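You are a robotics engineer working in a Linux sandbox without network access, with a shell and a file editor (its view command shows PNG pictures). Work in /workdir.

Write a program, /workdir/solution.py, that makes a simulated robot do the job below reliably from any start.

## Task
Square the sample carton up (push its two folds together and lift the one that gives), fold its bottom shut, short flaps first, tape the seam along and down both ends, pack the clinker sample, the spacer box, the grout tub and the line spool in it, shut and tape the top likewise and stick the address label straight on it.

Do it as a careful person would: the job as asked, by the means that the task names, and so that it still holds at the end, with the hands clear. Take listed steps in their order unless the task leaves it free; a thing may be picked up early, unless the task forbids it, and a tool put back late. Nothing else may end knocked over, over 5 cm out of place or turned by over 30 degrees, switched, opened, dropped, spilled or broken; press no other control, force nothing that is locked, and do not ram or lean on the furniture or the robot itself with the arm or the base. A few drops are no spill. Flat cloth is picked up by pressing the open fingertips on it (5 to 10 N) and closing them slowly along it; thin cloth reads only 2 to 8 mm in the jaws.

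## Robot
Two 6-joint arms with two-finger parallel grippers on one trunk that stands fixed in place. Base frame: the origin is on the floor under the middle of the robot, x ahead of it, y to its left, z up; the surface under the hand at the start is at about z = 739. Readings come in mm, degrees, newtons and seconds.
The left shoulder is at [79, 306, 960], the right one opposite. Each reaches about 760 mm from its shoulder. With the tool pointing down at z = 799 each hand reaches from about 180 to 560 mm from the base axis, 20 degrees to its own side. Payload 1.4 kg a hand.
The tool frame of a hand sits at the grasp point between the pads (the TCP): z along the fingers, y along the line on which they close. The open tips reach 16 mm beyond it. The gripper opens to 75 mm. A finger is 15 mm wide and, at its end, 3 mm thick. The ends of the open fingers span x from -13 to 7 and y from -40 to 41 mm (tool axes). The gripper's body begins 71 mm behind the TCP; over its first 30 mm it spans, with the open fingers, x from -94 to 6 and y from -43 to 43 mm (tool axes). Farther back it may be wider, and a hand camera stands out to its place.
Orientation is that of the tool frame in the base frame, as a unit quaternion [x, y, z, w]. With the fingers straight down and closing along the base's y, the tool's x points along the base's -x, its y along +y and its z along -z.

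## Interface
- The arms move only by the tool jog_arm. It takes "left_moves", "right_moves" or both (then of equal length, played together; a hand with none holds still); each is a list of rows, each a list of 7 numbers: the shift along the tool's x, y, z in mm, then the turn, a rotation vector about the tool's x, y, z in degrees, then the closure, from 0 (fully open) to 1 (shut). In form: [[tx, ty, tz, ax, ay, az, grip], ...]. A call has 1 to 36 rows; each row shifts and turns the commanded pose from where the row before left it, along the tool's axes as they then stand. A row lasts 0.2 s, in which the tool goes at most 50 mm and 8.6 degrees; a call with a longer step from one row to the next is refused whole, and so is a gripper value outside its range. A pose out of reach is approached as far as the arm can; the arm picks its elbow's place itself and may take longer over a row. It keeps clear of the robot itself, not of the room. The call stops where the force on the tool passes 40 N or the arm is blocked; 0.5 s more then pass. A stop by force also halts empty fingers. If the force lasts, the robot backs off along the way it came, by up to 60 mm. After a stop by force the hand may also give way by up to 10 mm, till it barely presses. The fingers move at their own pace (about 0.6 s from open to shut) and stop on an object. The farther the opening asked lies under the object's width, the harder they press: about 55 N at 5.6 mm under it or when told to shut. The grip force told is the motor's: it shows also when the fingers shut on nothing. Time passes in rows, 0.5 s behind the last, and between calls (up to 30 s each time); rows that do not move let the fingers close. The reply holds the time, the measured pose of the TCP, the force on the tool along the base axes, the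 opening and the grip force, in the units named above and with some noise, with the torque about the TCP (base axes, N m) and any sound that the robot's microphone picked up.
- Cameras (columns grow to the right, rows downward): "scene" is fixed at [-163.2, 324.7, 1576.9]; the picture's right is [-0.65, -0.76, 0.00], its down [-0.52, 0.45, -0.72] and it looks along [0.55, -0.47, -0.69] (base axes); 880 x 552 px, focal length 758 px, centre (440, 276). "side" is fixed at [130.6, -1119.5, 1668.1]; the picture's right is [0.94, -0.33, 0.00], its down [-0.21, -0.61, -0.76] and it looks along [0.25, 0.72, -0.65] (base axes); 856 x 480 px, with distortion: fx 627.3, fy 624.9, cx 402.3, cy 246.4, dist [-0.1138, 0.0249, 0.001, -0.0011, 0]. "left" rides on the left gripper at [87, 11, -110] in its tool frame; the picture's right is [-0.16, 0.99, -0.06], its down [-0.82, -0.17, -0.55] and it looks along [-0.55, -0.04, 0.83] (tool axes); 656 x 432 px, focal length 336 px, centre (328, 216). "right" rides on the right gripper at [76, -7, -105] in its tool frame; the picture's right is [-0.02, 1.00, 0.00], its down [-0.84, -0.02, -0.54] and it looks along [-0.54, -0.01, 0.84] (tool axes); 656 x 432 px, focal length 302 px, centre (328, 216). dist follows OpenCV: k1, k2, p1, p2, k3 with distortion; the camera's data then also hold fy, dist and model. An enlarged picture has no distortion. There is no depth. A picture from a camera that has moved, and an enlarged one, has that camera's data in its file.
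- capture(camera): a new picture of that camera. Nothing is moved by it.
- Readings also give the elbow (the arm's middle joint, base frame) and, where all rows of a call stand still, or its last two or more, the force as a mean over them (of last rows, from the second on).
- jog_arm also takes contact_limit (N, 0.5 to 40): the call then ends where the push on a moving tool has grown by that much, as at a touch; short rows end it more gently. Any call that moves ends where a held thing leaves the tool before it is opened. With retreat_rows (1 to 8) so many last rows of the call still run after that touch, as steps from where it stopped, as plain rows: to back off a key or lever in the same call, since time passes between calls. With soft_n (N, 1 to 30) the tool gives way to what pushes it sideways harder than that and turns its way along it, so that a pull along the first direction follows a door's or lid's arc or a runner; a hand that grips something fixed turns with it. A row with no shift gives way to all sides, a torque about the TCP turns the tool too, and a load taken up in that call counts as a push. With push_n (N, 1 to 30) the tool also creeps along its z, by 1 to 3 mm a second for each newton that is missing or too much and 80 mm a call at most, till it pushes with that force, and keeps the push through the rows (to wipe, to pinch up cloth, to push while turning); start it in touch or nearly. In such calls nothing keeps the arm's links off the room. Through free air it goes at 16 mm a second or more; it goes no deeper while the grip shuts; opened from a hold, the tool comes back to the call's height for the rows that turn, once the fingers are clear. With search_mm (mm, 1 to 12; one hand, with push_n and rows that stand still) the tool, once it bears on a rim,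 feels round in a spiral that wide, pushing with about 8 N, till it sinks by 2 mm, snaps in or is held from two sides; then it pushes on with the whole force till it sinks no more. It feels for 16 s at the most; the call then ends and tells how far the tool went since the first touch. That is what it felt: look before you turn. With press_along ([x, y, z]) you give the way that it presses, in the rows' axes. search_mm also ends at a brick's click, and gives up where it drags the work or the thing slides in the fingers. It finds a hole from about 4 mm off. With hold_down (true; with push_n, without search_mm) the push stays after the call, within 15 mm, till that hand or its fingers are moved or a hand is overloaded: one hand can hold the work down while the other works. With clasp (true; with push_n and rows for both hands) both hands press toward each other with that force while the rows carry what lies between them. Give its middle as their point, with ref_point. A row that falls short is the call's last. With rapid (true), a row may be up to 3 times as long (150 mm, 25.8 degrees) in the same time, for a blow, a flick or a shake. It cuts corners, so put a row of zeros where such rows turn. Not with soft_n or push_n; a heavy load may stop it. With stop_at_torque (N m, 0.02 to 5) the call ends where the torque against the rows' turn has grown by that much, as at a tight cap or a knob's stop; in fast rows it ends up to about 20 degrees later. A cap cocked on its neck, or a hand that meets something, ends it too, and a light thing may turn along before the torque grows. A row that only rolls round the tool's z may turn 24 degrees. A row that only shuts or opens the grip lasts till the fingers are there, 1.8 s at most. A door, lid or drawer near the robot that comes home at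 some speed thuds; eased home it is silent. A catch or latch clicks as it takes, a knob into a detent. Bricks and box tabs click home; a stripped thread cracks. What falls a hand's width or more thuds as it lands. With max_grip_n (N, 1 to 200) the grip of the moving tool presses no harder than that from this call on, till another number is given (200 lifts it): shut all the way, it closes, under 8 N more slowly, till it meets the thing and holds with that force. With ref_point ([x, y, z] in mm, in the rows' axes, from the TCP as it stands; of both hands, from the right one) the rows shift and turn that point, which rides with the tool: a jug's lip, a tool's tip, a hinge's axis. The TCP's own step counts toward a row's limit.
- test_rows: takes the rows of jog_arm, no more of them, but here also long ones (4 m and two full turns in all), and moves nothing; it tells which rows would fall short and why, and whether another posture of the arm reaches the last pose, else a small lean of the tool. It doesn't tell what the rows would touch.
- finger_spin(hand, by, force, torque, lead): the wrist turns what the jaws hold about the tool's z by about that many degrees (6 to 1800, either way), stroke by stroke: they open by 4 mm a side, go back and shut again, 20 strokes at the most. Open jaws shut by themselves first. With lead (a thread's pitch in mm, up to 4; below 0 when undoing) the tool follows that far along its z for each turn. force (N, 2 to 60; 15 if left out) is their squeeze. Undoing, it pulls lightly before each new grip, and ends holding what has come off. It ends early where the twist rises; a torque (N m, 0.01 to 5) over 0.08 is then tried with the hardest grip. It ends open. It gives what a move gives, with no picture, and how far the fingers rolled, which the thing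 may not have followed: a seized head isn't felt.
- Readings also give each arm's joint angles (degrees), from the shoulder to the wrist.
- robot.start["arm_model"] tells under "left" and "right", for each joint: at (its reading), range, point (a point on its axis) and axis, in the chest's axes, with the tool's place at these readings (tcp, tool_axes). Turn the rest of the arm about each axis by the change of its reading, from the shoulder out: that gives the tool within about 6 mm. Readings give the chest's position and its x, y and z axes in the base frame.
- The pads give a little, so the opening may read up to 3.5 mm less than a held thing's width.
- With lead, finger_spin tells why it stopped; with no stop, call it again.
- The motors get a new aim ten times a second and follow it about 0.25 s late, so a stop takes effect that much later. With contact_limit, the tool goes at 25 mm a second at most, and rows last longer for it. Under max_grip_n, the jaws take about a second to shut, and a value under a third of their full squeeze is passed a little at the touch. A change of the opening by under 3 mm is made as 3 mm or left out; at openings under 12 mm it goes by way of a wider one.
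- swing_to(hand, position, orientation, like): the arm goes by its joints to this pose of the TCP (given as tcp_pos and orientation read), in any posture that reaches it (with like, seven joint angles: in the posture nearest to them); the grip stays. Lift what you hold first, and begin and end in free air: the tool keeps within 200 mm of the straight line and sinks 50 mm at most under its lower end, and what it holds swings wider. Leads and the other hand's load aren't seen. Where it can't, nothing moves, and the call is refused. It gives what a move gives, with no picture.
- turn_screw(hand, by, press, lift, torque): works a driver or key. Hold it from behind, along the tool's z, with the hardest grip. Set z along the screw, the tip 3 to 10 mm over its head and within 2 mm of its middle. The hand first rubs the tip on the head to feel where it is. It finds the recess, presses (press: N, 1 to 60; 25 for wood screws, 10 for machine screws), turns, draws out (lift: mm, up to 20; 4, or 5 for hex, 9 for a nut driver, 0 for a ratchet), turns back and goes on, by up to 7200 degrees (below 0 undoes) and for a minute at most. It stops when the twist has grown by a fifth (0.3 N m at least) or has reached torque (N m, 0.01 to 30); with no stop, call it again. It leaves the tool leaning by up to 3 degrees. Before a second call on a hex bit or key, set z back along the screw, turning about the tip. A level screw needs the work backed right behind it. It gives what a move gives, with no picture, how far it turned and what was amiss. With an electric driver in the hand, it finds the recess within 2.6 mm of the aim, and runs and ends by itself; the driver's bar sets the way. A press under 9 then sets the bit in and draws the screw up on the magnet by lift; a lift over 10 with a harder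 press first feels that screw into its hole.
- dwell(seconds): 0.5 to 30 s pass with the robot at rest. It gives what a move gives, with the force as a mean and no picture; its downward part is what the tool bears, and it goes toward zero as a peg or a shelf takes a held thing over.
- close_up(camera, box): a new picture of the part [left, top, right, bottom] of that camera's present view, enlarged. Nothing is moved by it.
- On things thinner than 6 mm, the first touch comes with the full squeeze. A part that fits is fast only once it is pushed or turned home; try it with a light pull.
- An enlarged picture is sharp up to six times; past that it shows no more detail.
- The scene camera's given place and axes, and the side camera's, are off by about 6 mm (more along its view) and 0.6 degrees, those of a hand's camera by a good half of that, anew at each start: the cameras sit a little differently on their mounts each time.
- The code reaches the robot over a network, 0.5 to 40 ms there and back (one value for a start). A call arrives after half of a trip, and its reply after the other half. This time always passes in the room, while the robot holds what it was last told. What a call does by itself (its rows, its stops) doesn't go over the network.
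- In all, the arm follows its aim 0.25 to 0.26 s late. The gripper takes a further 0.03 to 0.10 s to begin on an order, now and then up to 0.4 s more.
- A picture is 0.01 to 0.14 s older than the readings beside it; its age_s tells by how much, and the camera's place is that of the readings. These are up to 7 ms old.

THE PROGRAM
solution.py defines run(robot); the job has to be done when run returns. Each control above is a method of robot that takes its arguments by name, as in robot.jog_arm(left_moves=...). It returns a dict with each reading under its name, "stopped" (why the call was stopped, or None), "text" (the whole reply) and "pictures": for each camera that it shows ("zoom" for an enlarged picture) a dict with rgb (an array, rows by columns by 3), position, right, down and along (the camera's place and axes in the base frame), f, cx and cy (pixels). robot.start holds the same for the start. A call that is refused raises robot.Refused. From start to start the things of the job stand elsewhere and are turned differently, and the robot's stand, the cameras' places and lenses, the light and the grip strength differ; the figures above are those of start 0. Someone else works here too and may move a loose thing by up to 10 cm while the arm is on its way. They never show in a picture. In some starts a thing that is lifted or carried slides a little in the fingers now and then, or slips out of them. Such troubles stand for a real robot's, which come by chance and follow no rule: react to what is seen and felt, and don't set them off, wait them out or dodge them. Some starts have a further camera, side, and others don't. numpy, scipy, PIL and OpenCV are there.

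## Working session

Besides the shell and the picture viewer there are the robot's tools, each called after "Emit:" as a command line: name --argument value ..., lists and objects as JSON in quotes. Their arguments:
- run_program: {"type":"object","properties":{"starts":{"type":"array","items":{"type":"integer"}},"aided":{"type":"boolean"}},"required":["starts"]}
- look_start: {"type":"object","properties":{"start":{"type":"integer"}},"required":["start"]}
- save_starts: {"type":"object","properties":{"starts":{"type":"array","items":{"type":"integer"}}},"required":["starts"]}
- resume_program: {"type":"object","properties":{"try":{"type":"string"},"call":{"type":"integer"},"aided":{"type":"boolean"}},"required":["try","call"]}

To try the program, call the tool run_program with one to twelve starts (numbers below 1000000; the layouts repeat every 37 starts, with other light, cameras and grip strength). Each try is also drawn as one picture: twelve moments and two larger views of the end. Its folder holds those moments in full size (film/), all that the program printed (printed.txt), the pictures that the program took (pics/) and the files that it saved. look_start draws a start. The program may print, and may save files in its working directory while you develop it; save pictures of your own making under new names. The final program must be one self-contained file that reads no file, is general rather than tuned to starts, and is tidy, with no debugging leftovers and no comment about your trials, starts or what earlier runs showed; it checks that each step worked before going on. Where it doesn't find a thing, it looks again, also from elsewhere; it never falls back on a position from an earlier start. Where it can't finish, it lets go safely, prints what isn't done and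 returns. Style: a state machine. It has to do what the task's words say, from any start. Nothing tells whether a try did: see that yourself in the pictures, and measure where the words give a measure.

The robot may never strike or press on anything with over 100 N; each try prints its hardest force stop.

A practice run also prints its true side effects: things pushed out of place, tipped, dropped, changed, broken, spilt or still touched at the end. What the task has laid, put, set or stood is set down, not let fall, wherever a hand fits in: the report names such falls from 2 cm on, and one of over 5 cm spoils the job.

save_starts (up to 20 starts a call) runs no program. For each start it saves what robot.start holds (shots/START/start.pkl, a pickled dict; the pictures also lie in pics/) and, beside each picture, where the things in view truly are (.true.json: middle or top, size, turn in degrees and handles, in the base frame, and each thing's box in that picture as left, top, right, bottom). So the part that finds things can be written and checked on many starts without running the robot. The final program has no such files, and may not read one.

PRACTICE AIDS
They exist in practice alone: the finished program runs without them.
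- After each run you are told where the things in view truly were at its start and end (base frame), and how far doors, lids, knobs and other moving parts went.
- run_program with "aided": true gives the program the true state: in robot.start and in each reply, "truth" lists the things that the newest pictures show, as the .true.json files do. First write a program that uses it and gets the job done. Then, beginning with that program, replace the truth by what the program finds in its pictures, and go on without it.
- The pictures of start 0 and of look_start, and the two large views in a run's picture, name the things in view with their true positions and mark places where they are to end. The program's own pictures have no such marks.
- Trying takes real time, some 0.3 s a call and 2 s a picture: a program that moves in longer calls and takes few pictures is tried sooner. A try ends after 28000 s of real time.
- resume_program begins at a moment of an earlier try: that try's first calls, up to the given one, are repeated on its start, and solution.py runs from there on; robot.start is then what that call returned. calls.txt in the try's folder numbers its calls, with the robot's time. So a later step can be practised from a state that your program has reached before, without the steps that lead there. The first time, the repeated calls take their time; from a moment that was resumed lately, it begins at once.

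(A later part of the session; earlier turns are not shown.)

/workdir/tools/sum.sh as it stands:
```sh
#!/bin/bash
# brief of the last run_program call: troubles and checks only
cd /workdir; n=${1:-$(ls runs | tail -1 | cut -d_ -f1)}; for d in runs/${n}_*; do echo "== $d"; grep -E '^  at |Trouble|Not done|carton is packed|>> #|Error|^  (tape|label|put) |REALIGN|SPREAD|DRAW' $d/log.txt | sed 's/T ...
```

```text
truly, parts that move: sample carton left bottom flap turns from 90 (shut) to 0 (open) degrees: 0 at the start, 0 to 126.7 on the way, 89.7 at the end; sample carton front bottom flap turns from 90 (shut) to 0 (open) degrees: 0 at the start, -21.3 to 90.3 on the way, 90 at the end; sample carton back bottom flap turns from 90 (shut) to 0 (open) degrees: 0 at the start, -20.4 to 90.3 on the way, 90 at the end; sample carton left wall turns from 90 (shut) to 0 (open) degrees: 2 at the start, 2 to 135 on the way, 90.4 at the end; sample carton back wall turns from 90 (shut) to 0 (open) degrees: 178 at the start, 45 to 178 on the way, 89.6 at the end; sample carton left top flap turns from 90 (shut) to 0 (open) degrees: 0 at the start, 0 to 119.7 on the way, 89.9 at the end; sample carton front top flap turns from 90 (shut) to 0 (open) degrees: 0 at the start, -20.7 to 90.3 on the way, 90.2 at the end; sample carton back top flap turns from 90 (shut) to 0 (open) degrees: 0 at the start, -20.9 to 90.3 on the way, 90.2 at the end

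start 12: the program ran to its end; ended at 1686 s after 1418 calls; force stops 0; side effects: none; picture: runs/091_start12/film.png
truly, at the start (base frame, mm): sample carton middle [385.0, -173.0, 747.0], turned -101.0 degrees; clinker sample middle [256.0, 38.0, 759.0], turned 93.0 degrees; sample carton inside top [341.0, -164.0, 829.0], turned -101.0 degrees; spacer box middle [399.0, 6.0, 763.0], turned -115.0 degrees; grout tub middle [269.0, 143.0, 765.0], turned 172.0 degrees; line spool middle [298.0, 273.0, 762.0], turned -78.0 degrees; address label middle [512.0, 56.0, 821.0], turned -87.0 degrees; sample carton left bottom flap middle [305.0, -126.0, 754.0], turned to 0.0 degrees (shut 90.0, open 0.0); sample carton front bottom flap middle [296.0, -155.0, 747.0], turned to 0.0 degrees (shut 90.0, open 0.0); sample carton left wall middle [391.0, -143.0, 754.0], turned to 2.0 degrees (shut 90.0, open 0.0); sample carton back bottom flap middle [265.0, -312.0, 757.0], turned to 0.0 degrees (shut 90.0, open 0.0); sample carton back wall middle [354.0, -330.0, 757.0], turned to 178.0 degrees (shut 90.0, open 0.0); sample carton right bottom flap middle [263.0, -342.0, 750.0], turned to -0.0 degrees (shut 90.0, open 0.0); sample carton left top flap middle [477.0, -160.0, 754.0], turned to 0.0 degrees (shut 90.0, open 0.0); sample carton front top flap middle [475.0, -190.0, 747.0], turned to 0.0 degrees (shut 90.0, open 0.0); sample carton right wall middle [349.0, -359.0, 750.0], turned to 2.0 degrees (shut 90.0, open 0.0)
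truly, at the end (base frame, mm): sample carton middle [537.0, -177.0, 798.0], turned -56.0 degrees; clinker sample middle [432.0, -219.0, 766.0], turned 123.0 degrees; sample carton inside top [470.0, -223.0, 753.0], turned -56.0 degrees; spacer box middle [503.0, -211.0, 769.0], turned -56.0 degrees; grout tub middle [503.0, -289.0, 772.0], turned -50.0 degrees; line spool middle [463.0, -144.0, 770.0], turned -61.0 degrees; address label middle [435.0, -243.0, 851.0], turned -145.0 degrees; crayon pack middle [457.0, 258.0, 757.0], turned 28.0 degrees; sample carton back wall middle [400.0, -266.0, 798.0], turned to 88.4 degrees (shut 90.0, open 0.0); red tape gun middle [459.0, -606.0, 775.0], turned -37.0 degrees; sample carton back top flap middle [433.0, -243.0, 849.0], turned to 90.2 degrees (shut 90.0, open 0.0); sample carton right top flap middle [510.0, -279.0, 845.0], turned to 89.9 degrees (shut 90.0, open 0.0); sample carton back bottom flap middle [433.0, -243.0, 747.0], turned to 90.0 degrees (shut 90.0, open 0.0); sample carton right wall middle [532.0, -314.0, 798.0], turned to 91.6 degrees (shut 90.0, open 0.0); sample carton left top flap middle [427.0, -163.0, 845.0], turned to 89.9 degrees (shut 90.0, open 0.0); sample carton front top flap middle [504.0, -200.0, 849.0], turned to 90.2 degrees (shut 90.0, open 0.0)
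truly, parts that move: sample carton left bottom flap turns from 90 (shut) to 0 (open) degrees: 0 at the start, 0 to 127.2 on the way, 89.7 at the end; sample carton front bottom flap turns from 90 (shut) to 0 (open) degrees: 0 at the start, -21.5 to 90.3 on the way, 90 at the end; sample carton left wall turns from 90 (shut) to 0 (open) degrees: 2 at the start, 2 to 135 on the way, 91.6 at the end; sample carton back bottom flap turns from 90 (shut) to 0 (open) degrees: 0 at the start, -21 to 90.3 on the way, 90 at the end; sample carton back wall turns from 90 (shut) to 0 (open) degrees: 178 at the start, 45 to 178 on the way, 88.4 at the end; sample carton right bottom flap turns from 90 (shut) to 0 (open) degrees: -0 at the start, -0 to 125.4 on the way, 89.8 at the end; sample carton left top flap turns from 90 (shut) to 0 (open) degrees: 0 at the start, -2.4 to 120.9 on the way, 89.9 at the end; sample carton front top flap turns from 90 (shut) to 0 (open) degrees: 0 at the start, -20.7 to 90.3 on the way, 90.2 at the end

start 14: the program ran to its end; ended at 1686 s after 1467 calls; force stops 0; side effects: none; picture: runs/091_start14/film.png
truly, at the start (base frame, mm): sample carton middle [432.0, -266.0, 742.0], turned -80.0 degrees; clinker sample middle [327.0, -41.0, 753.0], turned 177.0 degrees; sample carton inside top [388.0, -274.0, 823.0], turned -80.0 degrees; spacer box middle [397.0, 111.0, 756.0], turned -123.0 degrees; grout tub middle [464.0, 24.0, 758.0], turned 41.0 degrees; line spool middle [493.0, 159.0, 757.0], turned -103.0 degrees; address label middle [575.0, 39.0, 815.0], turned -86.0 degrees; sample carton left bottom flap middle [340.0, -252.0, 748.0], turned to 0.0 degrees (shut 90.0, open 0.0); sample carton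 front bottom flap middle [342.0, -282.0, 742.0], turned to 0.0 degrees (shut 90.0, open 0.0); sample carton left wall middle [426.0, -236.0, 748.0], turned to 2.0 degrees (shut 90.0, open 0.0); sample carton left top flap middle [512.0, -220.0, 748.0], turned to 0.0 degrees (shut 90.0, open 0.0); sample carton front top flap middle [521.0, -249.0, 742.0], turned to 0.0 degrees (shut 90.0, open 0.0); sample carton back bottom flap middle [371.0, -440.0, 751.0], turned to 0.0 degrees (shut 90.0, open 0.0); sample carton back wall middle [461.0, -423.0, 751.0], turned to 178.0 degrees (shut 90.0, open 0.0); crayon pack middle [510.0, 259.0, 752.0], turned 5.0 degrees; sample carton back top flap middle [550.0, -406.0, 751.0], turned to 0.0 degrees (shut 90.0, open 0.0)
truly, at the end (base frame, mm): sample carton middle [528.0, -179.0, 792.0], turned -55.0 degrees; clinker sample middle [421.0, -217.0, 760.0], turned -56.0 degrees; sample carton inside top [460.0, -226.0, 748.0], turned -55.0 degrees; spacer box middle [493.0, -203.0, 763.0], turned -56.0 degrees; grout tub middle [488.0, -289.0, 765.0], turned -45.0 degrees; line spool middle [446.0, -139.0, 764.0], turned -23.0 degrees; address label middle [427.0, -244.0, 845.0], turned -144.0 degrees; sample carton back wall middle [389.0, -267.0, 792.0], turned to 87.8 degrees (shut 90.0, open 0.0); sample carton back top flap middle [423.0, -244.0, 843.0], turned to 90.2 degrees (shut 90.0, open 0.0); crayon pack middle [510.0, 259.0, 752.0], turned 5.0 degrees; sample carton right top flap middle [500.0, -281.0, 839.0], turned to 89.9 degrees (shut 90.0, open 0.0); sample carton back bottom flap middle [423.0, -244.0, 742.0], turned to 90.0 degrees (shut 90.0, open 0.0); sample carton right wall middle [522.0,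 -315.0, 792.0], turned to 92.2 degrees (shut 90.0, open 0.0); sample carton left top flap middle [417.0, -165.0, 839.0], turned to 89.9 degrees (shut 90.0, open 0.0); red tape gun middle [516.0, -644.0, 769.0], turned -13.0 degrees; sample carton front top flap middle [494.0, -202.0, 843.0], turned to 90.2 degrees (shut 90.0, open 0.0)
truly, parts that move: sample carton left bottom flap turns from 90 (shut) to 0 (open) degrees: 0 at the start, -1.3 to 127.4 on the way, 89.7 at the end; sample carton front bottom flap turns from 90 (shut) to 0 (open) degrees: 0 at the start, -21.3 to 90.3 on the way, 90 at the end; sample carton left wall turns from 90 (shut) to 0 (open) degrees: 2 at the start, 2 to 135 on the way, 92.2 at the end; sample carton left top flap turns from 90 (shut) to 0 (open) degrees: 0 at the start, -1.9 to 123.2 on the way, 89.9 at the end; sample carton front top flap turns from 90 (shut) to 0 (open) degrees: 0 at the start, -19.9 to 90.3 on the way, 90.2 at the end; sample carton back bottom flap turns from 90 (shut) to 0 (open) degrees: 0 at the start, -20.3 to 90.3 on the way, 90 at the end; sample carton back wall turns from 90 (shut) to 0 (open) degrees: 178 at the start, 45 to 178 on the way, 87.8 at the end; sample carton back top flap turns from 90 (shut) to 0 (open) degrees: 0 at the start, -21.4 to 90.3 on the way, 90.2 at the end

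start 15: the program ran to its end; ended at 538 s after 469 calls; force stops 0; side effects: none; picture: runs/091_start15/film.png
truly, at the start (base frame, mm): sample carton middle [534.0, -186.0, 746.0], turned -82.0 degrees; clinker sample middle [486.0, 136.0, 756.0], turned -152.0 degrees; sample carton inside top [489.0, -192.0, 828.0], turned -82.0 degrees; spacer box middle [386.0, 7.0, 762.0], turned 83.0 degrees; grout tub middle [331.0, 129.0, 765.0], turned 162.0 degrees; line spool middle [351.0, 253.0, 762.0], turned -12.0 degrees; address label middle [569.0, 34.0, 819.0], turned -89.0 degrees; sample carton left bottom flap middle [443.0, -168.0, 753.0], turned to 0.0 degrees (shut 90.0, open 0.0); sample carton front bottom flap middle [443.0, -199.0, 746.0], turned to 0.0 degrees (shut 90.0, open 0.0); sample carton back bottom flap middle [465.0, -357.0, 756.0], turned to 0.0 degrees (shut 90.0, open 0.0); sample carton left wall middle [529.0, -156.0, 753.0], turned to 2.0 degrees (shut 90.0, open 0.0); sample carton right bottom flap middle [473.0, -386.0, 749.0], turned to -0.0 degrees (shut 90.0, open 0.0); crayon pack middle [504.0, 281.0, 755.0], turned -7.0 degrees; sample carton back wall middle [555.0, -345.0, 756.0], turned to 178.0 degrees (shut 90.0, open 0.0); label feeder middle [595.0, 35.0, 782.0], turned -89.0 degrees; sample carton right wall middle [559.0, -375.0, 749.0], turned to 2.0 degrees (shut 90.0, open 0.0)
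truly, at the end (base frame, mm): sample carton middle [513.0, -171.0, 746.0], turned -86.0 degrees; clinker sample middle [486.0, 136.0, 756.0], turned -152.0 degrees; sample carton inside top [469.0, -174.0, 828.0], turned -86.0 degrees; spacer box middle [359.0, 20.0, 762.0], turned 180.0 degrees; grout tub middle [331.0, 129.0, 765.0], turned 162.0 degrees; line spool middle [351.0, 253.0, 762.0], turned -12.0 degrees; address label middle [569.0, 35.0, 819.0], turned -89.0 degrees; sample carton right bottom flap middle [436.0, -314.0, 823.0], turned to -0.0 degrees (shut 90.0, open 0.0); crayon pack middle [504.0, 281.0, 755.0], turned -7.0 degrees; sample carton back bottom flap middle [426.0, -229.0, 901.0], turned to 0.0 degrees (shut 90.0, open 0.0); sample carton right wall middle [523.0, -308.0, 823.0], turned to 70.9 degrees (shut 90.0, open 0.0); red tape gun middle [495.0, -679.0, 773.0], turned 18.0 degrees; sample carton back wall middle [517.0, -223.0, 901.0], turned to 109.1 degrees (shut 90.0, open 0.0); sample carton front bottom flap middle [422.0, -177.0, 746.0], turned to 0.0 degrees (shut 90.0, open 0.0)
truly, parts that move: sample carton left bottom flap turns from 90 (shut) to 0 (open) degrees: 0 at the start, 0 to 0.4 on the way, 0.4 at the end; sample carton front bottom flap turns from 90 (shut) to 0 (open) degrees: 0 at the start, 0 to 0 on the way, 0 at the end; sample carton back bottom flap turns from 90 (shut) to 0 (open) degrees: 0 at the start, 0 to 0 on the way, 0 at the end; sample carton left wall turns from 90 (shut) to 0 (open) degrees: 2 at the start, 2 to 123.9 on the way, 70.9 at the end; sample carton right bottom flap turns from 90 (shut) to 0 (open) degrees: -0 at the start, -0 to -0 on the way, -0 at the end; sample carton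 back wall turns from 90 (shut) to 0 (open) degrees: 178 at the start, 56.1 to 178 on the way, 109.1 at the end; sample carton right wall turns from 90 (shut) to 0 (open) degrees: 2 at the start, 2 to 123.9 on the way, 70.9 at the end; sample carton right top flap turns from 90 (shut) to 0 (open) degrees: -0 at the start, -0 to -0 on the way, -0 at the end

start 16: the program ran to its end; ended at 1855 s after 1566 calls; force stops 0; side effects: none; picture: runs/091_start16/film.png
truly, at the start (base frame, mm): sample carton middle [513.0, -203.0, 735.0], turned -92.0 degrees; clinker sample middle [396.0, 39.0, 745.0], turned -131.0 degrees; sample carton inside top [469.0, -201.0, 816.0], turned -92.0 degrees; spacer box middle [334.0, -189.0, 751.0], turned -124.0 degrees; grout tub middle [298.0, -37.0, 752.0], turned -176.0 degrees; line spool middle [591.0, 129.0, 750.0], turned 29.0 degrees; address label middle [576.0, 26.0, 808.0], turned -90.0 degrees; sample carton front bottom flap middle [422.0, -199.0, 735.0], turned to 0.0 degrees (shut 90.0, open 0.0); sample carton left bottom flap middle [427.0, -169.0, 741.0], turned to 0.0 degrees (shut 90.0, open 0.0); sample carton back bottom flap middle [415.0, -359.0, 744.0], turned to 0.0 degrees (shut 90.0, open 0.0); sample carton left wall middle [514.0, -173.0, 741.0], turned to 2.0 degrees (shut 90.0, open 0.0); sample carton back wall middle [506.0, -363.0, 744.0], turned to 178.0 degrees (shut 90.0, open 0.0); crayon pack middle [509.0, 228.0, 744.0], turned 18.0 degrees; sample carton left top flap middle [602.0, -176.0, 741.0], turned to 0.0 degrees (shut 90.0, open 0.0); sample carton front top flap middle [604.0, -207.0, 735.0], turned to 0.0 degrees (shut 90.0, open 0.0); sample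 carton back top flap middle [598.0, -366.0, 744.0], turned to 0.0 degrees (shut 90.0, open 0.0)
truly, at the end (base frame, mm): sample carton middle [534.0, -183.0, 785.0], turned -55.0 degrees; clinker sample middle [428.0, -225.0, 751.0], turned -56.0 degrees; sample carton inside top [466.0, -230.0, 741.0], turned -55.0 degrees; spacer box middle [502.0, -210.0, 756.0], turned -57.0 degrees; grout tub middle [498.0, -296.0, 760.0], turned 172.0 degrees; line spool middle [455.0, -146.0, 757.0], turned 19.0 degrees; address label middle [431.0, -245.0, 839.0], turned -146.0 degrees; sample carton back wall middle [396.0, -272.0, 785.0], turned to 88.4 degrees (shut 90.0, open 0.0); sample carton back top flap middle [430.0, -249.0, 836.0], turned to 90.2 degrees (shut 90.0, open 0.0); crayon pack middle [509.0, 228.0, 744.0], turned 18.0 degrees; red tape gun middle [500.0, -566.0, 762.0], turned 21.0 degrees; sample carton right top flap middle [507.0, -286.0, 832.0], turned to 89.9 degrees (shut 90.0, open 0.0); sample carton back bottom flap middle [430.0, -249.0, 735.0], turned to 90.0 degrees (shut 90.0, open 0.0); sample carton right wall middle [529.0, -320.0, 785.0], turned to 91.6 degrees (shut 90.0, open 0.0); sample carton left top flap middle [424.0, -170.0, 832.0], turned to 89.9 degrees (shut 90.0, open 0.0); sample carton front top flap middle [500.0, -206.0, 836.0], turned to 90.2 degrees (shut 90.0, open 0.0)
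truly, parts that move: sample carton front bottom flap turns from 90 (shut) to 0 (open) degrees: 0 at the start, -21.1 to 90.3 on the way, 90 at the end; sample carton left bottom flap turns from 90 (shut) to 0 (open) degrees: 0 at the start, 0 to 128.4 on the way, 89.7 at the end; sample carton back bottom flap turns from 90 (shut) to 0 (open) degrees: 0 at the start, -20.5 to 90.3 on the way, 90 at the end; sample carton left wall turns from 90 (shut) to 0 (open) degrees: 2 at the start, 2 to 135 on the way, 91.6 at the end; sample carton back wall turns from 90 (shut) to 0 (open) degrees: 178 at the start, 45 to 178 on the way, 88.4 at the end; sample carton left top flap turns from 90 (shut) to 0 (open) degrees: 0 at the start, -0.2 to 121.6 on the way, 89.9 at the end; sample carton front top flap turns from 90 (shut) to 0 (open) degrees: 0 at the start, -20.3 to 90.3 on the way, 90.2 at the end; sample carton back top flap turns from 90 (shut) to 0 (open) degrees: 0 at the start, -20.5 to 90.3 on the way, 90.2 at the end

start 17: the program ran to its end; ended at 1999 s after 1637 calls; force stops 0; side effects: none; picture: runs/091_start17/film.png
truly, at the start (base frame, mm): sample carton middle [501.0, -99.0, 740.0], turned -116.0 degrees; clinker sample middle [404.0, 122.0, 751.0], turned -129.0 degrees; sample carton inside top [461.0, -80.0, 821.0], turned -116.0 degrees; spacer box middle [510.0, 90.0, 755.0], turned -7.0 degrees; grout tub middle [699.0, -13.0, 758.0], turned 57.0 degrees; line spool middle [474.0, 265.0, 755.0], turned -139.0 degrees; address label middle [645.0, 124.0, 813.0], turned -103.0 degrees; sample carton back bottom flap middle [348.0, -203.0, 749.0], turned to 0.0 degrees (shut 90.0, open 0.0); sample carton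 right bottom flap middle [339.0, -232.0, 742.0], turned to -0.0 degrees (shut 90.0, open 0.0); sample carton back wall middle [430.0, -243.0, 749.0], turned to 178.0 degrees (shut 90.0, open 0.0); sample carton front bottom flap middle [419.0, -59.0, 740.0], turned to 0.0 degrees (shut 90.0, open 0.0); sample carton right wall middle [417.0, -270.0, 742.0], turned to 2.0 degrees (shut 90.0, open 0.0); sample carton left bottom flap middle [435.0, -34.0, 746.0], turned to 0.0 degrees (shut 90.0, open 0.0); sample carton left wall middle [514.0, -72.0, 746.0], turned to 2.0 degrees (shut 90.0, open 0.0); sample carton back top flap middle [512.0, -283.0, 749.0], turned to 0.0 degrees (shut 90.0, open 0.0); sample carton right top flap middle [496.0, -308.0, 742.0], turned to -0.0 degrees (shut 90.0, open 0.0)
truly, at the end (base frame, mm): sample carton middle [552.0, -160.0, 790.0], turned -55.0 degrees; clinker sample middle [444.0, -197.0, 758.0], turned 120.0 degrees; sample carton inside top [486.0, -207.0, 746.0], turned -55.0 degrees; spacer box middle [515.0, -183.0, 762.0], turned -54.0 degrees; grout tub middle [510.0, -269.0, 765.0], turned 93.0 degrees; line spool middle [473.0, -118.0, 763.0], turned -30.0 degrees; address label middle [451.0, -226.0, 843.0], turned -145.0 degrees; red tape gun middle [479.0, -510.0, 767.0], turned 51.0 degrees; sample carton back wall middle [415.0, -250.0, 790.0], turned to 87.8 degrees (shut 90.0, open 0.0); sample carton back top flap middle [449.0, -226.0, 841.0], turned to 90.2 degrees (shut 90.0, open 0.0); crayon pack middle [614.0, 329.0, 748.0], turned -30.0 degrees; sample carton right top flap middle [526.0, -262.0, 837.0], turned to 89.9 degrees (shut 90.0, open 0.0); spare tape roll middle [505.0, -706.0, 761.0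], turned -94.0 degrees; sample carton back bottom flap middle [449.0, -226.0, 740.0], turned to 90.0 degrees (shut 90.0, open 0.0); sample carton right wall middle [548.0, -296.0, 790.0], turned to 92.2 degrees (shut 90.0, open 0.0); sample carton left top flap middle [441.0, -148.0, 837.0], turned to 89.9 degrees (shut 90.0, open 0.0)
truly, parts that move: sample carton back bottom flap turns from 90 (shut) to 0 (open) degrees: 0 at the start, -20.4 to 90.3 on the way, 90 at the end; sample carton right bottom flap turns from 90 (shut) to 0 (open) degrees: -0 at the start, -0.6 to 126 on the way, 89.7 at the end; sample carton back wall turns from 90 (shut) to 0 (open) degrees: 178 at the start, 45 to 178 on the way, 87.8 at the end; sample carton front bottom flap turns from 90 (shut) to 0 (open) degrees: 0 at the start, -21.5 to 90.3 on the way, 90 at the end; sample carton right wall turns from 90 (shut) to 0 (open) degrees: 2 at the start, 2 to 135 on the way, 92.2 at the end; sample carton left bottom flap turns from 90 (shut) to 0 (open) degrees: 0 at the start, -0.4 to 128.2 on the way, 89.7 at the end; sample carton left wall turns from 90 (shut) to 0 (open) degrees: 2 at the start, 2 to 135 on the way, 92.2 at the end; sample carton back top flap turns from 90 (shut) to 0 (open) degrees: 0 at the start, -20.9 to 90.3 on the way, 90.2 at the end

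start 18: the program ran to its end; ended at 1672 s after 1427 calls; force stops 0; side effects: none; picture: runs/091_start18/film.png
truly, at the start (base frame, mm): clinker sample middle [281.0, 183.0, 757.0], turned -94.0 degrees; sample carton inside top [469.0, -137.0, 828.0], turned -119.0 degrees; spacer box middle [416.0, 210.0, 763.0], turned -167.0 degrees; grout tub middle [409.0, 50.0, 764.0], turned -106.0 degrees; line spool middle [314.0, 18.0, 764.0], turned 92.0 degrees; address label middle [523.0, 51.0, 820.0], turned -85.0 degrees; sample carton front bottom flap middle [429.0, -114.0, 747.0], turned to 0.0 degrees (shut 90.0, open 0.0); sample carton back bottom flap middle [351.0, -254.0, 756.0], turned to 0.0 degrees (shut 90.0, open 0.0); sample carton left bottom flap middle [447.0, -90.0, 753.0], turned to 0.0 degrees (shut 90.0, open 0.0); sample carton right bottom flap middle [340.0, -282.0, 749.0], turned to -0.0 degrees (shut 90.0, open 0.0); sample carton back wall middle [431.0, -298.0, 756.0], turned to 178.0 degrees (shut 90.0, open 0.0); sample carton left wall middle [523.0, -132.0, 753.0], turned to 2.0 degrees (shut 90.0, open 0.0); sample carton right wall middle [416.0, -325.0, 749.0], turned to 2.0 degrees (shut 90.0, open 0.0); crayon pack middle [455.0, 303.0, 755.0], turned 11.0 degrees; label feeder middle [549.0, 53.0, 782.0], turned -85.0 degrees; sample carton left top flap middle [600.0, -174.0, 753.0], turned to 0.0 degrees (shut 90.0, open 0.0)
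truly, at the end (base frame, mm): 
truly, parts that move: sample carton front bottom flap turns from 90 (shut) to 0 (open) degrees: 0 at the start, -21.5 to 90.3 on the way, 90 at the end; sample carton back bottom flap turns from 90 (shut) to 0 (open) degrees: 0 at the start, -20.1 to 90.3 on the way, 90 at the end; sample carton left bottom flap turns from 90 (shut) to 0 (open) degrees: 0 at the start, -0.7 to 126 on the way, 89.7 at the end; sample carton right bottom flap turns from 90 (shut) to 0 (open) degrees: -0 at the start, -0 to 126.4 on the way, 89.7 at the end; sample carton back wall turns from 90 (shut) to 0 (open) degrees: 178 at the start, 45 to 178 on the way, 91.6 at the end; sample carton left wall turns from 90 (shut) to 0 (open) degrees: 2 at the start, 2 to 135 on the way, 88.4 at the end; sample carton right wall turns from 90 (shut) to 0 (open) degrees: 2 at the start, 2 to 135 on the way, 88.4 at the end; sample carton left top flap turns from 90 (shut) to 0 (open) degrees: 0 at the start, -0.2 to 121.2 on the way, 89.9 at the end

start 19: the program ran to its end; ended at 1701 s after 1452 calls; force stops 0; side effects: none; picture: runs/091_start19/film.png
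truly, at the start (base frame, mm): clinker sample middle [354.0, 172.0, 757.0], turned 97.0 degrees; sample carton inside top [461.0, -97.0, 829.0], turned -131.0 degrees; spacer box middle [463.0, 95.0, 762.0], turned 120.0 degrees; grout tub middle [446.0, 203.0, 763.0], turned -121.0 degrees; line spool middle [362.0, 317.0, 763.0], turned -81.0 degrees; address label middle [588.0, 95.0, 820.0], turned -81.0 degrees; sample carton back bottom flap middle [321.0, -187.0, 756.0], turned to 0.0 degrees (shut 90.0, open 0.0); sample carton right bottom flap middle [304.0, -212.0, 750.0], turned to -0.0 degrees (shut 90.0, open 0.0); sample carton front bottom flap middle [426.0, -66.0, 747.0], turned to 0.0 degrees (shut 90.0, open 0.0); sample carton back wall middle [390.0, -247.0, 756.0], turned to 178.0 degrees (shut 90.0, open 0.0); sample carton left bottom flap middle [449.0, -46.0, 754.0], turned to 0.0 degrees (shut 90.0, open 0.0); sample carton right wall middle [370.0, -270.0, 750.0], turned to 2.0 degrees (shut 90.0, open 0.0); sample carton left wall middle [515.0, -104.0, 754.0], turned to 2.0 degrees (shut 90.0, open 0.0); sample carton back top flap middle [458.0, -307.0, 756.0], turned to 0.0 degrees (shut 90.0, open 0.0); sample carton right top flap middle [436.0, -327.0, 750.0], turned to -0.0 degrees (shut 90.0, open 0.0); crayon pack middle [557.0, 325.0, 756.0], turned -23.0 degrees
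truly, at the end (base frame, mm): sample carton middle [548.0, -182.0, 798.0], turned -56.0 degrees; clinker sample middle [442.0, -222.0, 764.0], turned 122.0 degrees; sample carton inside top [480.0, -227.0, 753.0], turned -56.0 degrees; spacer box middle [516.0, -214.0, 769.0], turned 122.0 degrees; grout tub middle [508.0, -293.0, 770.0], turned 124.0 degrees; line spool middle [474.0, -147.0, 770.0], turned -48.0 degrees; address label middle [444.0, -249.0, 850.0], turned -148.0 degrees; red tape gun middle [440.0, -475.0, 774.0], turned 35.0 degrees; sample carton back wall middle [409.0, -268.0, 797.0], turned to 88.3 degrees (shut 90.0, open 0.0); sample carton back top flap middle [443.0, -246.0, 848.0], turned to 90.2 degrees (shut 90.0, open 0.0); crayon pack middle [557.0, 325.0, 756.0], turned -23.0 degrees; spare tape roll middle [442.0, -704.0, 770.0], turned -95.0 degrees; sample carton right top flap middle [519.0, -283.0, 844.0], turned to 89.9 degrees (shut 90.0, open 0.0); sample carton back bottom flap middle [443.0, -246.0, 747.0], turned to 90.0 degrees (shut 90.0, open 0.0); sample carton right wall middle [540.0, -318.0, 797.0], turned to 91.7 degrees (shut 90.0, open 0.0); sample carton left top flap middle [438.0, -166.0, 844.0], turned to 89.9 degrees (shut 90.0, open 0.0)
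truly, parts that move: sample carton back bottom flap turns from 90 (shut) to 0 (open) degrees: 0 at the start, -20.6 to 90.3 on the way, 90 at the end; sample carton right bottom flap turns from 90 (shut) to 0 (open) degrees: -0 at the start, -0 to 125.5 on the way, 89.7 at the end; sample carton front bottom flap turns from 90 (shut) to 0 (open) degrees: 0 at the start, -21.4 to 90.3 on the way, 90 at the end; sample carton back wall turns from 90 (shut) to 0 (open) degrees: 178 at the start, 45 to 178 on the way, 88.3 at the end; sample carton left bottom flap turns from 90 (shut) to 0 (open) degrees: 0 at the start, -0.2 to 126.7 on the way, 89.7 at the end; sample carton right wall turns from 90 (shut) to 0 (open) degrees: 2 at the start, 2 to 135 on the way, 91.7 at the end; sample carton left wall turns from 90 (shut) to 0 (open) degrees: 2 at the start, 2 to 135 on the way, 91.7 at the end; sample carton back top flap turns from 90 (shut) to 0 (open) degrees: 0 at the start, -21.2 to 90.3 on the way, 90.2 at the end

start 20: the program ran to its end; ended at 1834 s after 1625 calls; force stops 0; side effects: spacer box was let fall 2 cm into its place; picture: runs/091_start20/film.png
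truly, at the start (base frame, mm): sample carton middle [494.0, -340.0, 737.0], turned -84.0 degrees; clinker sample middle [533.0, -98.0, 748.0], turned 117.0 degrees; sample carton inside top [450.0, -345.0, 819.0], turned -84.0 degrees; spacer box middle [458.0, 55.0, 753.0], turned 26.0 degrees; grout tub middle [445.0, -95.0, 756.0], turned -5.0 degrees; line spool middle [564.0, 17.0, 753.0], turned -73.0 degrees; address label middle [683.0, -12.0, 811.0], turned -97.0 degrees; sample carton left bottom flap middle [404.0, -319.0, 744.0], turned to 0.0 degrees (shut 90.0, open 0.0); sample carton front bottom flap middle [403.0, -349.0, 737.0], turned to 0.0 degrees (shut 90.0, open 0.0); sample carton left wall middle [491.0, -310.0, 744.0], turned to 2.0 degrees (shut 90.0, open 0.0); sample carton back bottom flap middle [419.0, -508.0, 747.0], turned to 0.0 degrees (shut 90.0, open 0.0); sample carton left top flap middle [578.0, -301.0, 744.0], turned to 0.0 degrees (shut 90.0, open 0.0); sample carton right bottom flap middle [426.0, -538.0, 740.0], turned to -0.0 degrees (shut 90.0, open 0.0); sample carton front top flap middle [585.0, -331.0, 737.0], turned to 0.0 degrees (shut 90.0, open 0.0); sample carton back wall middle [510.0, -499.0, 747.0], turned to 178.0 degrees (shut 90.0, open 0.0); sample carton right wall middle [513.0, -529.0, 740.0], turned to 2.0 degrees (shut 90.0, open 0.0)
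truly, at the end (base frame, mm): sample carton middle [553.0, -154.0, 788.0], turned -54.0 degrees; clinker sample middle [463.0, -192.0, 755.0], turned -55.0 degrees; sample carton inside top [487.0, -202.0, 743.0], turned -54.0 degrees; grout tub middle [518.0, -268.0, 763.0], turned 118.0 degrees; line spool middle [482.0, -120.0, 760.0], turned -8.0 degrees; address label middle [455.0, -223.0, 841.0], turned -146.0 degrees; sample carton back wall middle [420.0, -248.0, 788.0], turned to 89.4 degrees (shut 90.0, open 0.0); sample carton back top flap middle [453.0, -225.0, 839.0], turned to 90.2 degrees (shut 90.0, open 0.0); sample carton right top flap middle [529.0, -258.0, 835.0], turned to 89.9 degrees (shut 90.0, open 0.0); sample carton back bottom flap middle [453.0, -225.0, 737.0], turned to 90.0 degrees (shut 90.0, open 0.0); sample carton right wall middle [552.0, -292.0, 788.0], turned to 90.6 degrees (shut 90.0, open 0.0); red tape gun middle [530.0, -676.0, 765.0], turned -6.0 degrees; sample carton left top flap middle [444.0, -144.0, 835.0], turned to 89.9 degrees (shut 90.0, open 0.0)
truly, parts that move: sample carton left bottom flap turns from 90 (shut) to 0 (open) degrees: 0 at the start, -0.5 to 127.3 on the way, 89.7 at the end; sample carton front bottom flap turns from 90 (shut) to 0 (open) degrees: 0 at the start, -21.4 to 90.3 on the way, 90 at the end; sample carton left wall turns from 90 (shut) to 0 (open) degrees: 2 at the start, 2 to 135 on the way, 90.6 at the end; sample carton back bottom flap turns from 90 (shut) to 0 (open) degrees: 0 at the start, -20.4 to 90.3 on the way, 90 at the end; sample carton left top flap turns from 90 (shut) to 0 (open) degrees: 0 at the start, -2.8 to 119.5 on the way, 89.9 at the end; sample carton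 right bottom flap turns from 90 (shut) to 0 (open) degrees: -0 at the start, -0.8 to 126.2 on the way, 89.7 at the end; sample carton front top flap turns from 90 (shut) to 0 (open) degrees: 0 at the start, -20.7 to 90.3 on the way, 90.2 at the end; sample carton back wall turns from 90 (shut) to 0 (open) degrees: 178 at the start, 45 to 178 on the way, 89.4 at the end

start 21: the program ran to its end; ended at 1759 s after 1518 calls; force stops 0; side effects: none; picture: runs/091_start21/film.png
truly, at the start (base frame, mm): sample carton middle [504.0, -102.0, 741.0], turned -88.0 degrees; clinker sample middle [322.0, 335.0, 753.0], turned -74.0 degrees; sample carton inside top [459.0, -103.0, 823.0], turned -88.0 degrees; spacer box middle [455.0, 112.0, 756.0], turned -89.0 degrees; grout tub middle [340.0, 93.0, 759.0], turned -80.0 degrees; line spool middle [462.0, 225.0, 759.0], turned -47.0 degrees; address label middle [566.0, 176.0, 815.0], turned -109.0 degrees; sample carton left bottom flap middle [416.0, -75.0, 748.0], turned to 0.0 degrees (shut 90.0, open 0.0); sample carton front bottom flap middle [413.0, -105.0, 741.0], turned to 0.0 degrees (shut 90.0, open 0.0); sample carton left wall middle [503.0, -72.0, 748.0], turned to 2.0 degrees (shut 90.0, open 0.0); sample carton back bottom flap middle [417.0, -265.0, 751.0], turned to 0.0 degrees (shut 90.0, open 0.0); label feeder middle [591.0, 168.0, 777.0], turned -109.0 degrees; crayon pack middle [487.0, 364.0, 750.0], turned 39.0 degrees; sample carton right bottom flap middle [422.0, -295.0, 744.0], turned to -0.0 degrees (shut 90.0, open 0.0); sample carton back wall middle [509.0, -262.0, 751.0], turned to 178.0 degrees (shut 90.0, open 0.0); sample carton left top flap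 middle [590.0, -69.0, 748.0], turned to 0.0 degrees (shut 90.0, open 0.0)
truly, at the end (base frame, mm): sample carton middle [554.0, -154.0, 792.0], turned -54.0 degrees; clinker sample middle [454.0, -201.0, 760.0], turned -58.0 degrees; sample carton inside top [487.0, -202.0, 747.0], turned -54.0 degrees; spacer box middle [524.0, -186.0, 763.0], turned 126.0 degrees; grout tub middle [519.0, -269.0, 766.0], turned -103.0 degrees; line spool middle [482.0, -121.0, 766.0], turned 5.0 degrees; address label middle [453.0, -219.0, 845.0], turned -146.0 degrees; crayon pack middle [487.0, 364.0, 750.0], turned 39.0 degrees; sample carton back wall middle [417.0, -244.0, 792.0], turned to 87.8 degrees (shut 90.0, open 0.0); red tape gun middle [522.0, -516.0, 769.0], turned 37.0 degrees; sample carton back top flap middle [450.0, -221.0, 843.0], turned to 90.2 degrees (shut 90.0, open 0.0); sample carton right top flap middle [528.0, -256.0, 839.0], turned to 89.9 degrees (shut 90.0, open 0.0); sample carton back bottom flap middle [450.0, -221.0, 741.0], turned to 90.0 degrees (shut 90.0, open 0.0); sample carton right wall middle [551.0, -291.0, 792.0], turned to 92.2 degrees (shut 90.0, open 0.0); sample carton left top flap middle [443.0, -143.0, 839.0], turned to 89.9 degrees (shut 90.0, open 0.0); label feeder middle [591.0, 168.0, 777.0], turned -109.0 degrees
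truly, parts that move: sample carton left bottom flap turns from 90 (shut) to 0 (open) degrees: 0 at the start, -0.1 to 127.3 on the way, 89.7 at the end; sample carton front bottom flap turns from 90 (shut) to 0 (open) degrees: 0 at the start, -21.3 to 90.3 on the way, 90 at the end; sample carton left wall turns from 90 (shut) to 0 (open) degrees: 2 at the start, 2 to 135 on the way, 92.2 at the end; sample carton back bottom flap turns from 90 (shut) to 0 (open) degrees: 0 at the start, -20.7 to 90.3 on the way, 90 at the end; sample carton right bottom flap turns from 90 (shut) to 0 (open) degrees: -0 at the start, -1.2 to 125.5 on the way, 89.7 at the end; sample carton back wall turns from 90 (shut) to 0 (open) degrees: 178 at the start, 45 to 178 on the way, 87.8 at the end; sample carton left top flap turns from 90 (shut) to 0 (open) degrees: 0 at the start, -2 to 123.4 on the way, 89.9 at the end; sample carton right wall turns from 90 (shut) to 0 (open) degrees: 2 at the start, 2 to 135 on the way, 92.2 at the end
```

```bash
cd /workdir; cp -r src old/src_091; tools/sum.sh 091; tail -15 tmp/dry.txt
```

```text
== runs/091_start11
  at clear>park>bring>take
! square the carton up: the right hand did not get the spacer box
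 287 DRAW 435 SPREAD 553 REALIGN  tape 9999999999910 ------------- (True, True, True)
 887 SPREAD  grout m10 (-14 -72 -28) -81  line m6 (41 71 -30) -36  clinker m3 (-32 27 -36) 0  spacer m1 (42 -3 -30) 0  tape 9999999999999 ------------- (True, True, True)
  label (-1 -1 3 1 0 2) q0.66 true (-1 -2 -2) 2 tilt 40
  label (0 -1 0 0 0 0) q0.48 true (-1 1 -5) 0 tilt 0
The carton is packed, taped and labelled.
== runs/091_start12
 140 DRAW 288 SPREAD 400 REALIGN  tape 9999999999900 ------------- (True, True, True)
 730 SPREAD  grout m7 (-9 -71 -28) 6 811 REALIGN  line m3 (37 74 -30) -4  clinker m0 (-28 23 -34) 0  spacer m0 (39 -9 -32) 0 1082 REALIGN  tape 9999999999999 ------------- (True, True, True)
  label (-1 0 4 1 0 0) q0.51 true (-1 0 -1) 1 tilt 40
  label (-8 0 0 0 0 0) q0.47 true (-3 2 -5) 0 tilt 0
The carton is packed, taped and labelled.
== runs/091_start14
 302 REALIGN 330 SPREAD 444 REALIGN  tape 9999999999900 ------------- (True, True, True)
 772 REALIGN 800 SPREAD  grout m10 (-13 -74 -30) 10  line m1 (41 76 -30) 31  clinker m0 (-30 26 -34) 0  spacer m-1 (42 -4 -32) 0 1122 REALIGN  tape 9999999999999 ------------- (True, True, True)
  label (1 -1 2 1 0 -1) q0.64 true (0 -2 -2) 0 tilt 40
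  label (-1 -2 0 0 0 1) q0.52 true (-2 2 -5) 0 tilt 0
The carton is packed, taped and labelled.
== runs/091_start15
 181 DRAW  at square
! square the carton up: the carton did not open
 352 DRAW  at draw
! square the carton up: there is no room to draw the carton
 370 DRAW  at draw
! square the carton up: there is no room to draw the carton
 388 DRAW  at draw
! square the carton up: there is no room to draw the carton
 406 DRAW  at draw
! square the carton up: there is no room to draw the carton
 424 DRAW  at draw
! square the carton up: there is no room to draw the carton
 442 DRAW  at draw
! square the carton up: there is no room to draw the carton
Not done: square the carton up; shut and tape the bottom; pack the grout tub; pack the line spool; pack the clinker sample; pack the spacer box; shut and tape the top; st
== runs/091_start16
 223 DRAW 377 SPREAD 485 REALIGN  tape 9999999999000 ------------- (True, True, True)
 837 SPREAD  grout m6 (-14 -73 -28) 48  line m8 (37 73 -30) 74  clinker m4 (-32 23 -36) 0  spacer m1 (42 -6 -30) -1 1215 REALIGN  tape 99999999----9 ------------- (True, True, True)
  label (1 2 2 2 0 1) q0.54 true (2 -2 -3) 0 tilt 40
  label (-3 9 0 0 0 0) q0.49 true (-4 3 -4) 0 tilt 0
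The carton is packed, taped and labelled.
== runs/091_start17
 178 DRAW 326 REALIGN 354 SPREAD 427 REALIGN  tape 9999999999911 ------------- (True, True, True)
 757 REALIGN 789 SPREAD  grout m6 (-14 -72 -28) -32  line m7 (36 78 -30) 25  clinker m0 (-28 26 -34) 0 1112 REALIGN  spacer m1 (42 -5 -30) 0 1258 REALIGN 1323 REALIGN  tape 9999999999999 ------------- (True, True, True)
  label (-3 0 2 1 -1 0) q0.55 true (-3 0 -4) 0 tilt 40
  label (-3 8 0 0 0 -3) q0.38 true (-3 2 -5) 0 tilt 0
The carton is packed, taped and labelled.
== runs/091_start18
 175 DRAW 325 REALIGN 353 SPREAD 467 REALIGN  tape 999999999---- 9999999999100 (True, True, True)
 797 SPREAD  grout m10 (-15 -73 -28) -60  line m7 (36 74 -28) -72  clinker m2 (-29 24 -36) 0  spacer m1 (40 -6 -28) -1  tape 99----------- 9999999999999 (True, True, True)
  label (-1 -1 3 2 -1 0) q0.69 true (-1 -1 -2) 0 tilt 40
  label (-7 0 0 0 0 0) q0.49 true (-1 1 -5) 0 tilt 0
The carton is packed, taped and labelled.
== runs/091_start19
 181 DRAW 327 REALIGN 355 SPREAD 430 REALIGN  tape 9999999999500 9999999999100 (True, True, True)
 766 SPREAD  grout m10 (-12 -72 -30) 0  line m1 (38 74 -30) 9 894 REALIGN  clinker m3 (-28 25 -36) -1  spacer m2 (42 -8 -30) 0 1126 REALIGN  tape 999999999---- 9999999999999 (True, True, True)
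  label (-2 -1 4 2 0 1) q0.65 true (-1 0 -1) 0 tilt 40
  label (-5 -1 0 0 0 -2) q0.45 true (-3 2 -5) -1 tilt 0
The carton is packed, taped and labelled.
== runs/091_start2
 178 DRAW 324 REALIGN 352 SPREAD 431 REALIGN  tape 9999999999900 ------------- (True, True, True)
 758 SPREAD  grout m10 (-12 -74 -26) -45  line m7 (38 75 -28) 44  clinker m4 (-28 26 -34) 0   >> # 986 the right forearm leant on something, up to 9 N 
  spacer m0 (42 -5 -30) 0 1070 REALIGN  tape 9999999999999 ------------- (True, True, True)
  label (0 -1 3 1 0 0) q0.53 true (0 -1 -3) 0 tilt 39
  label (1 6 0 0 0 0) q0.54 true (-1 2 -5) 0 tilt 0
The carton is packed, taped and labelled.
== runs/091_start20
 232 DRAW 376 SPREAD 492 REALIGN  tape 9999999999211 ------------- (True, True, True)
 838 SPREAD  grout m10 (-12 -71 -28) -6  line m1 (41 75 -30) 46 958 REALIGN  at pack>park
! pack the clinker sample: there is no room to set the clinker sample aside
  clinker m0 (-20 21 -36) 0 1095 REALIGN  spacer m2 (42 -8 -32) 0  tape 9999999999999 ------------- (True, True, True)
  label (-1 -1 4 1 0 1) q0.58 true (-1 -1 -3) 0 tilt 39
  label (-1 7 0 0 0 -1) q0.47 true (-1 1 -5) -1 tilt 0
The carton is packed, taped and labelled.
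== runs/091_start21
 177 DRAW 321 SPREAD 357 REALIGN 424 REALIGN  tape 9999999999400 ------------- (True, True, True)
 757 SPREAD 793 REALIGN  grout m10 (-15 -72 -28) -49  line m3 (38 77 -28) 59  clinker m0 (-28 24 -34) 0  spacer m0 (41 -5 -32) 0 1110 REALIGN 1179 REALIGN  tape 9999999999999 ------------- (True, True, True)
  label (-2 -1 2 2 -1 2) q0.62 true (-1 -1 -4) 0 tilt 39
  label (-4 9 0 0 0 -2) q0.44 true (-2 3 -5) -1 tilt 0
The carton is packed, taped and labelled.
== runs/091_start7
  at clear>park>bring>put
! square the carton up: something is in the way of the clinker sample
  at recover>let_go>break_off>put
! square the carton up: something is in the way of the clinker sample
 370 SPREAD 492 REALIGN  tape 9999999999900 ------------- (True, True, True)
 844 SPREAD  grout m10 (-15 -74 -26) 49  line m1 (41 76 -30) 76 970 REALIGN  clinker m1 (-32 25 -34) 1  spacer m0 (37 -8 -28) -1  tape 9999999999999 ------------- (True, True, True)
  label (-2 -2 1 1 0 0) q0.62 true (-1 -2 -5) 0 tilt 40
  label (-4 1 0 0 0 0) q0.45 true (-1 2 -5) 0 tilt 0
The carton is packed, taped and labelled.
22 n494 55s W2 (-14 -25 0) R:gun/0 sq 0/35/-48 -25/16/24 R:gun/0 [6] R:tub [2] R:spo [4] R:sam [3] R:box R:gun/0 R:gun/0
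23 n518 53s W1 sq 0/35/0 0/16/0 R:gun/15 R:gun/0 R:tub L:spo R:spo [1] R:sam L:box [2] R:box R:gun/0 R:gun/0
24 n553 70s W1 (1 6 -14) L:sam sq 0/48/0 0/16/-24 R:gun/0 R:gun/0 [1] R:tub [2] R:spo L:sam [1] R:sam L:box [1] R:box R:gun/0 R:gun/0
25 n529 83s W1 (2 -5 9) L:spo sq 0/35/-12 0/16/-12 R:gun/0 R:gun/0 R:tub [6] R:spo [1] R:sam L:box [2] R:box R:gun/0 R:gun/0
26 n546 97s W1 (41 2 0) R:gun/0 sq 0/35/0 0/16/-12 R:gun/0 R:gun/0 R:tub L:spo [6] R:spo [1] R:sam L:box [1] R:box R:gun/0 R:gun/0
27 n546 67s W0 (24 -27 -5) R:gun/0 sq 0/35/-36 0/16/0 R:gun/0 R:gun/0 R:tub L:spo R:spo [4] R:sam L:box [2] R:box R:gun/0 R:gun/0
28 n530 334s W0 (-9 -31 0) sq 0/35/-48 0/16/0 R:gun/0 R:gun/0 R:tub R:spo [6] L:sam [1] R:sam L:box [0] R:box R:gun/0 R:gun/0
29 n553 355s W0 (-21 3 -10) L:sam L:spo sq 0/35/-36 0/16/-24 R:gun/0 R:gun/0 R:tub [3] R:spo [4] R:sam L:box [2] R:box R:gun/0 R:gun/0
31 n566 120s W1 (-10 14 0) L:sam L:spo sq 0/35/0 0/16/-36 R:gun/0 R:gun/0 R:tub R:spo L:sam [1] R:sam L:box [0] R:box R:gun/0 R:gun/0
32 n524 111s W0 (-25 -29 0) R:gun/0 sq 0/35/-36 0/16/0 R:gun/0 R:gun/0 R:tub R:spo [4] R:sam L:box [2] R:box R:gun/0 R:gun/0
33 n545 180s W2 (41 -34 -5) L:sam L:box R:gun/0 sq 0/48/24 0/16/-12 R:gun/0 R:gun/0 R:tub [2] R:spo [6] R:sam [3] R:box R:gun/0 R:gun/0
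34 n529 160s W2 (-17 -11 0) L:sam L:tub R:gun/0 sq 25/48/-36 0/16/-12 R:gun/0 R:tub R:spo [6] R:sam [1] R:box R:gun/0 R:gun/0
35 n500 140s W1 (28 -12 14) sq 0/35/0 0/16/-12 R:gun/0 R:tub L:spo R:spo [1] R:sam L:box [1] R:box R:gun/0
36 n531 117s W0 sq 0/35/0 0/16/-36 L:box R:gun/0 sq 0/35/0 0/16/-12 R:gun/0 R:gun/0 R:tub [1] R:spo [3] R:sam L:box [1] R:box R:gun/0 R:gun/0
9 n496 85s W0 sq 25/62/-48 0/16/-12 L:box R:gun/0 R:gun/0 [7] R:tub [1] R:spo [4] R:sam [0] R:box R:gun/0 R:gun/0
```

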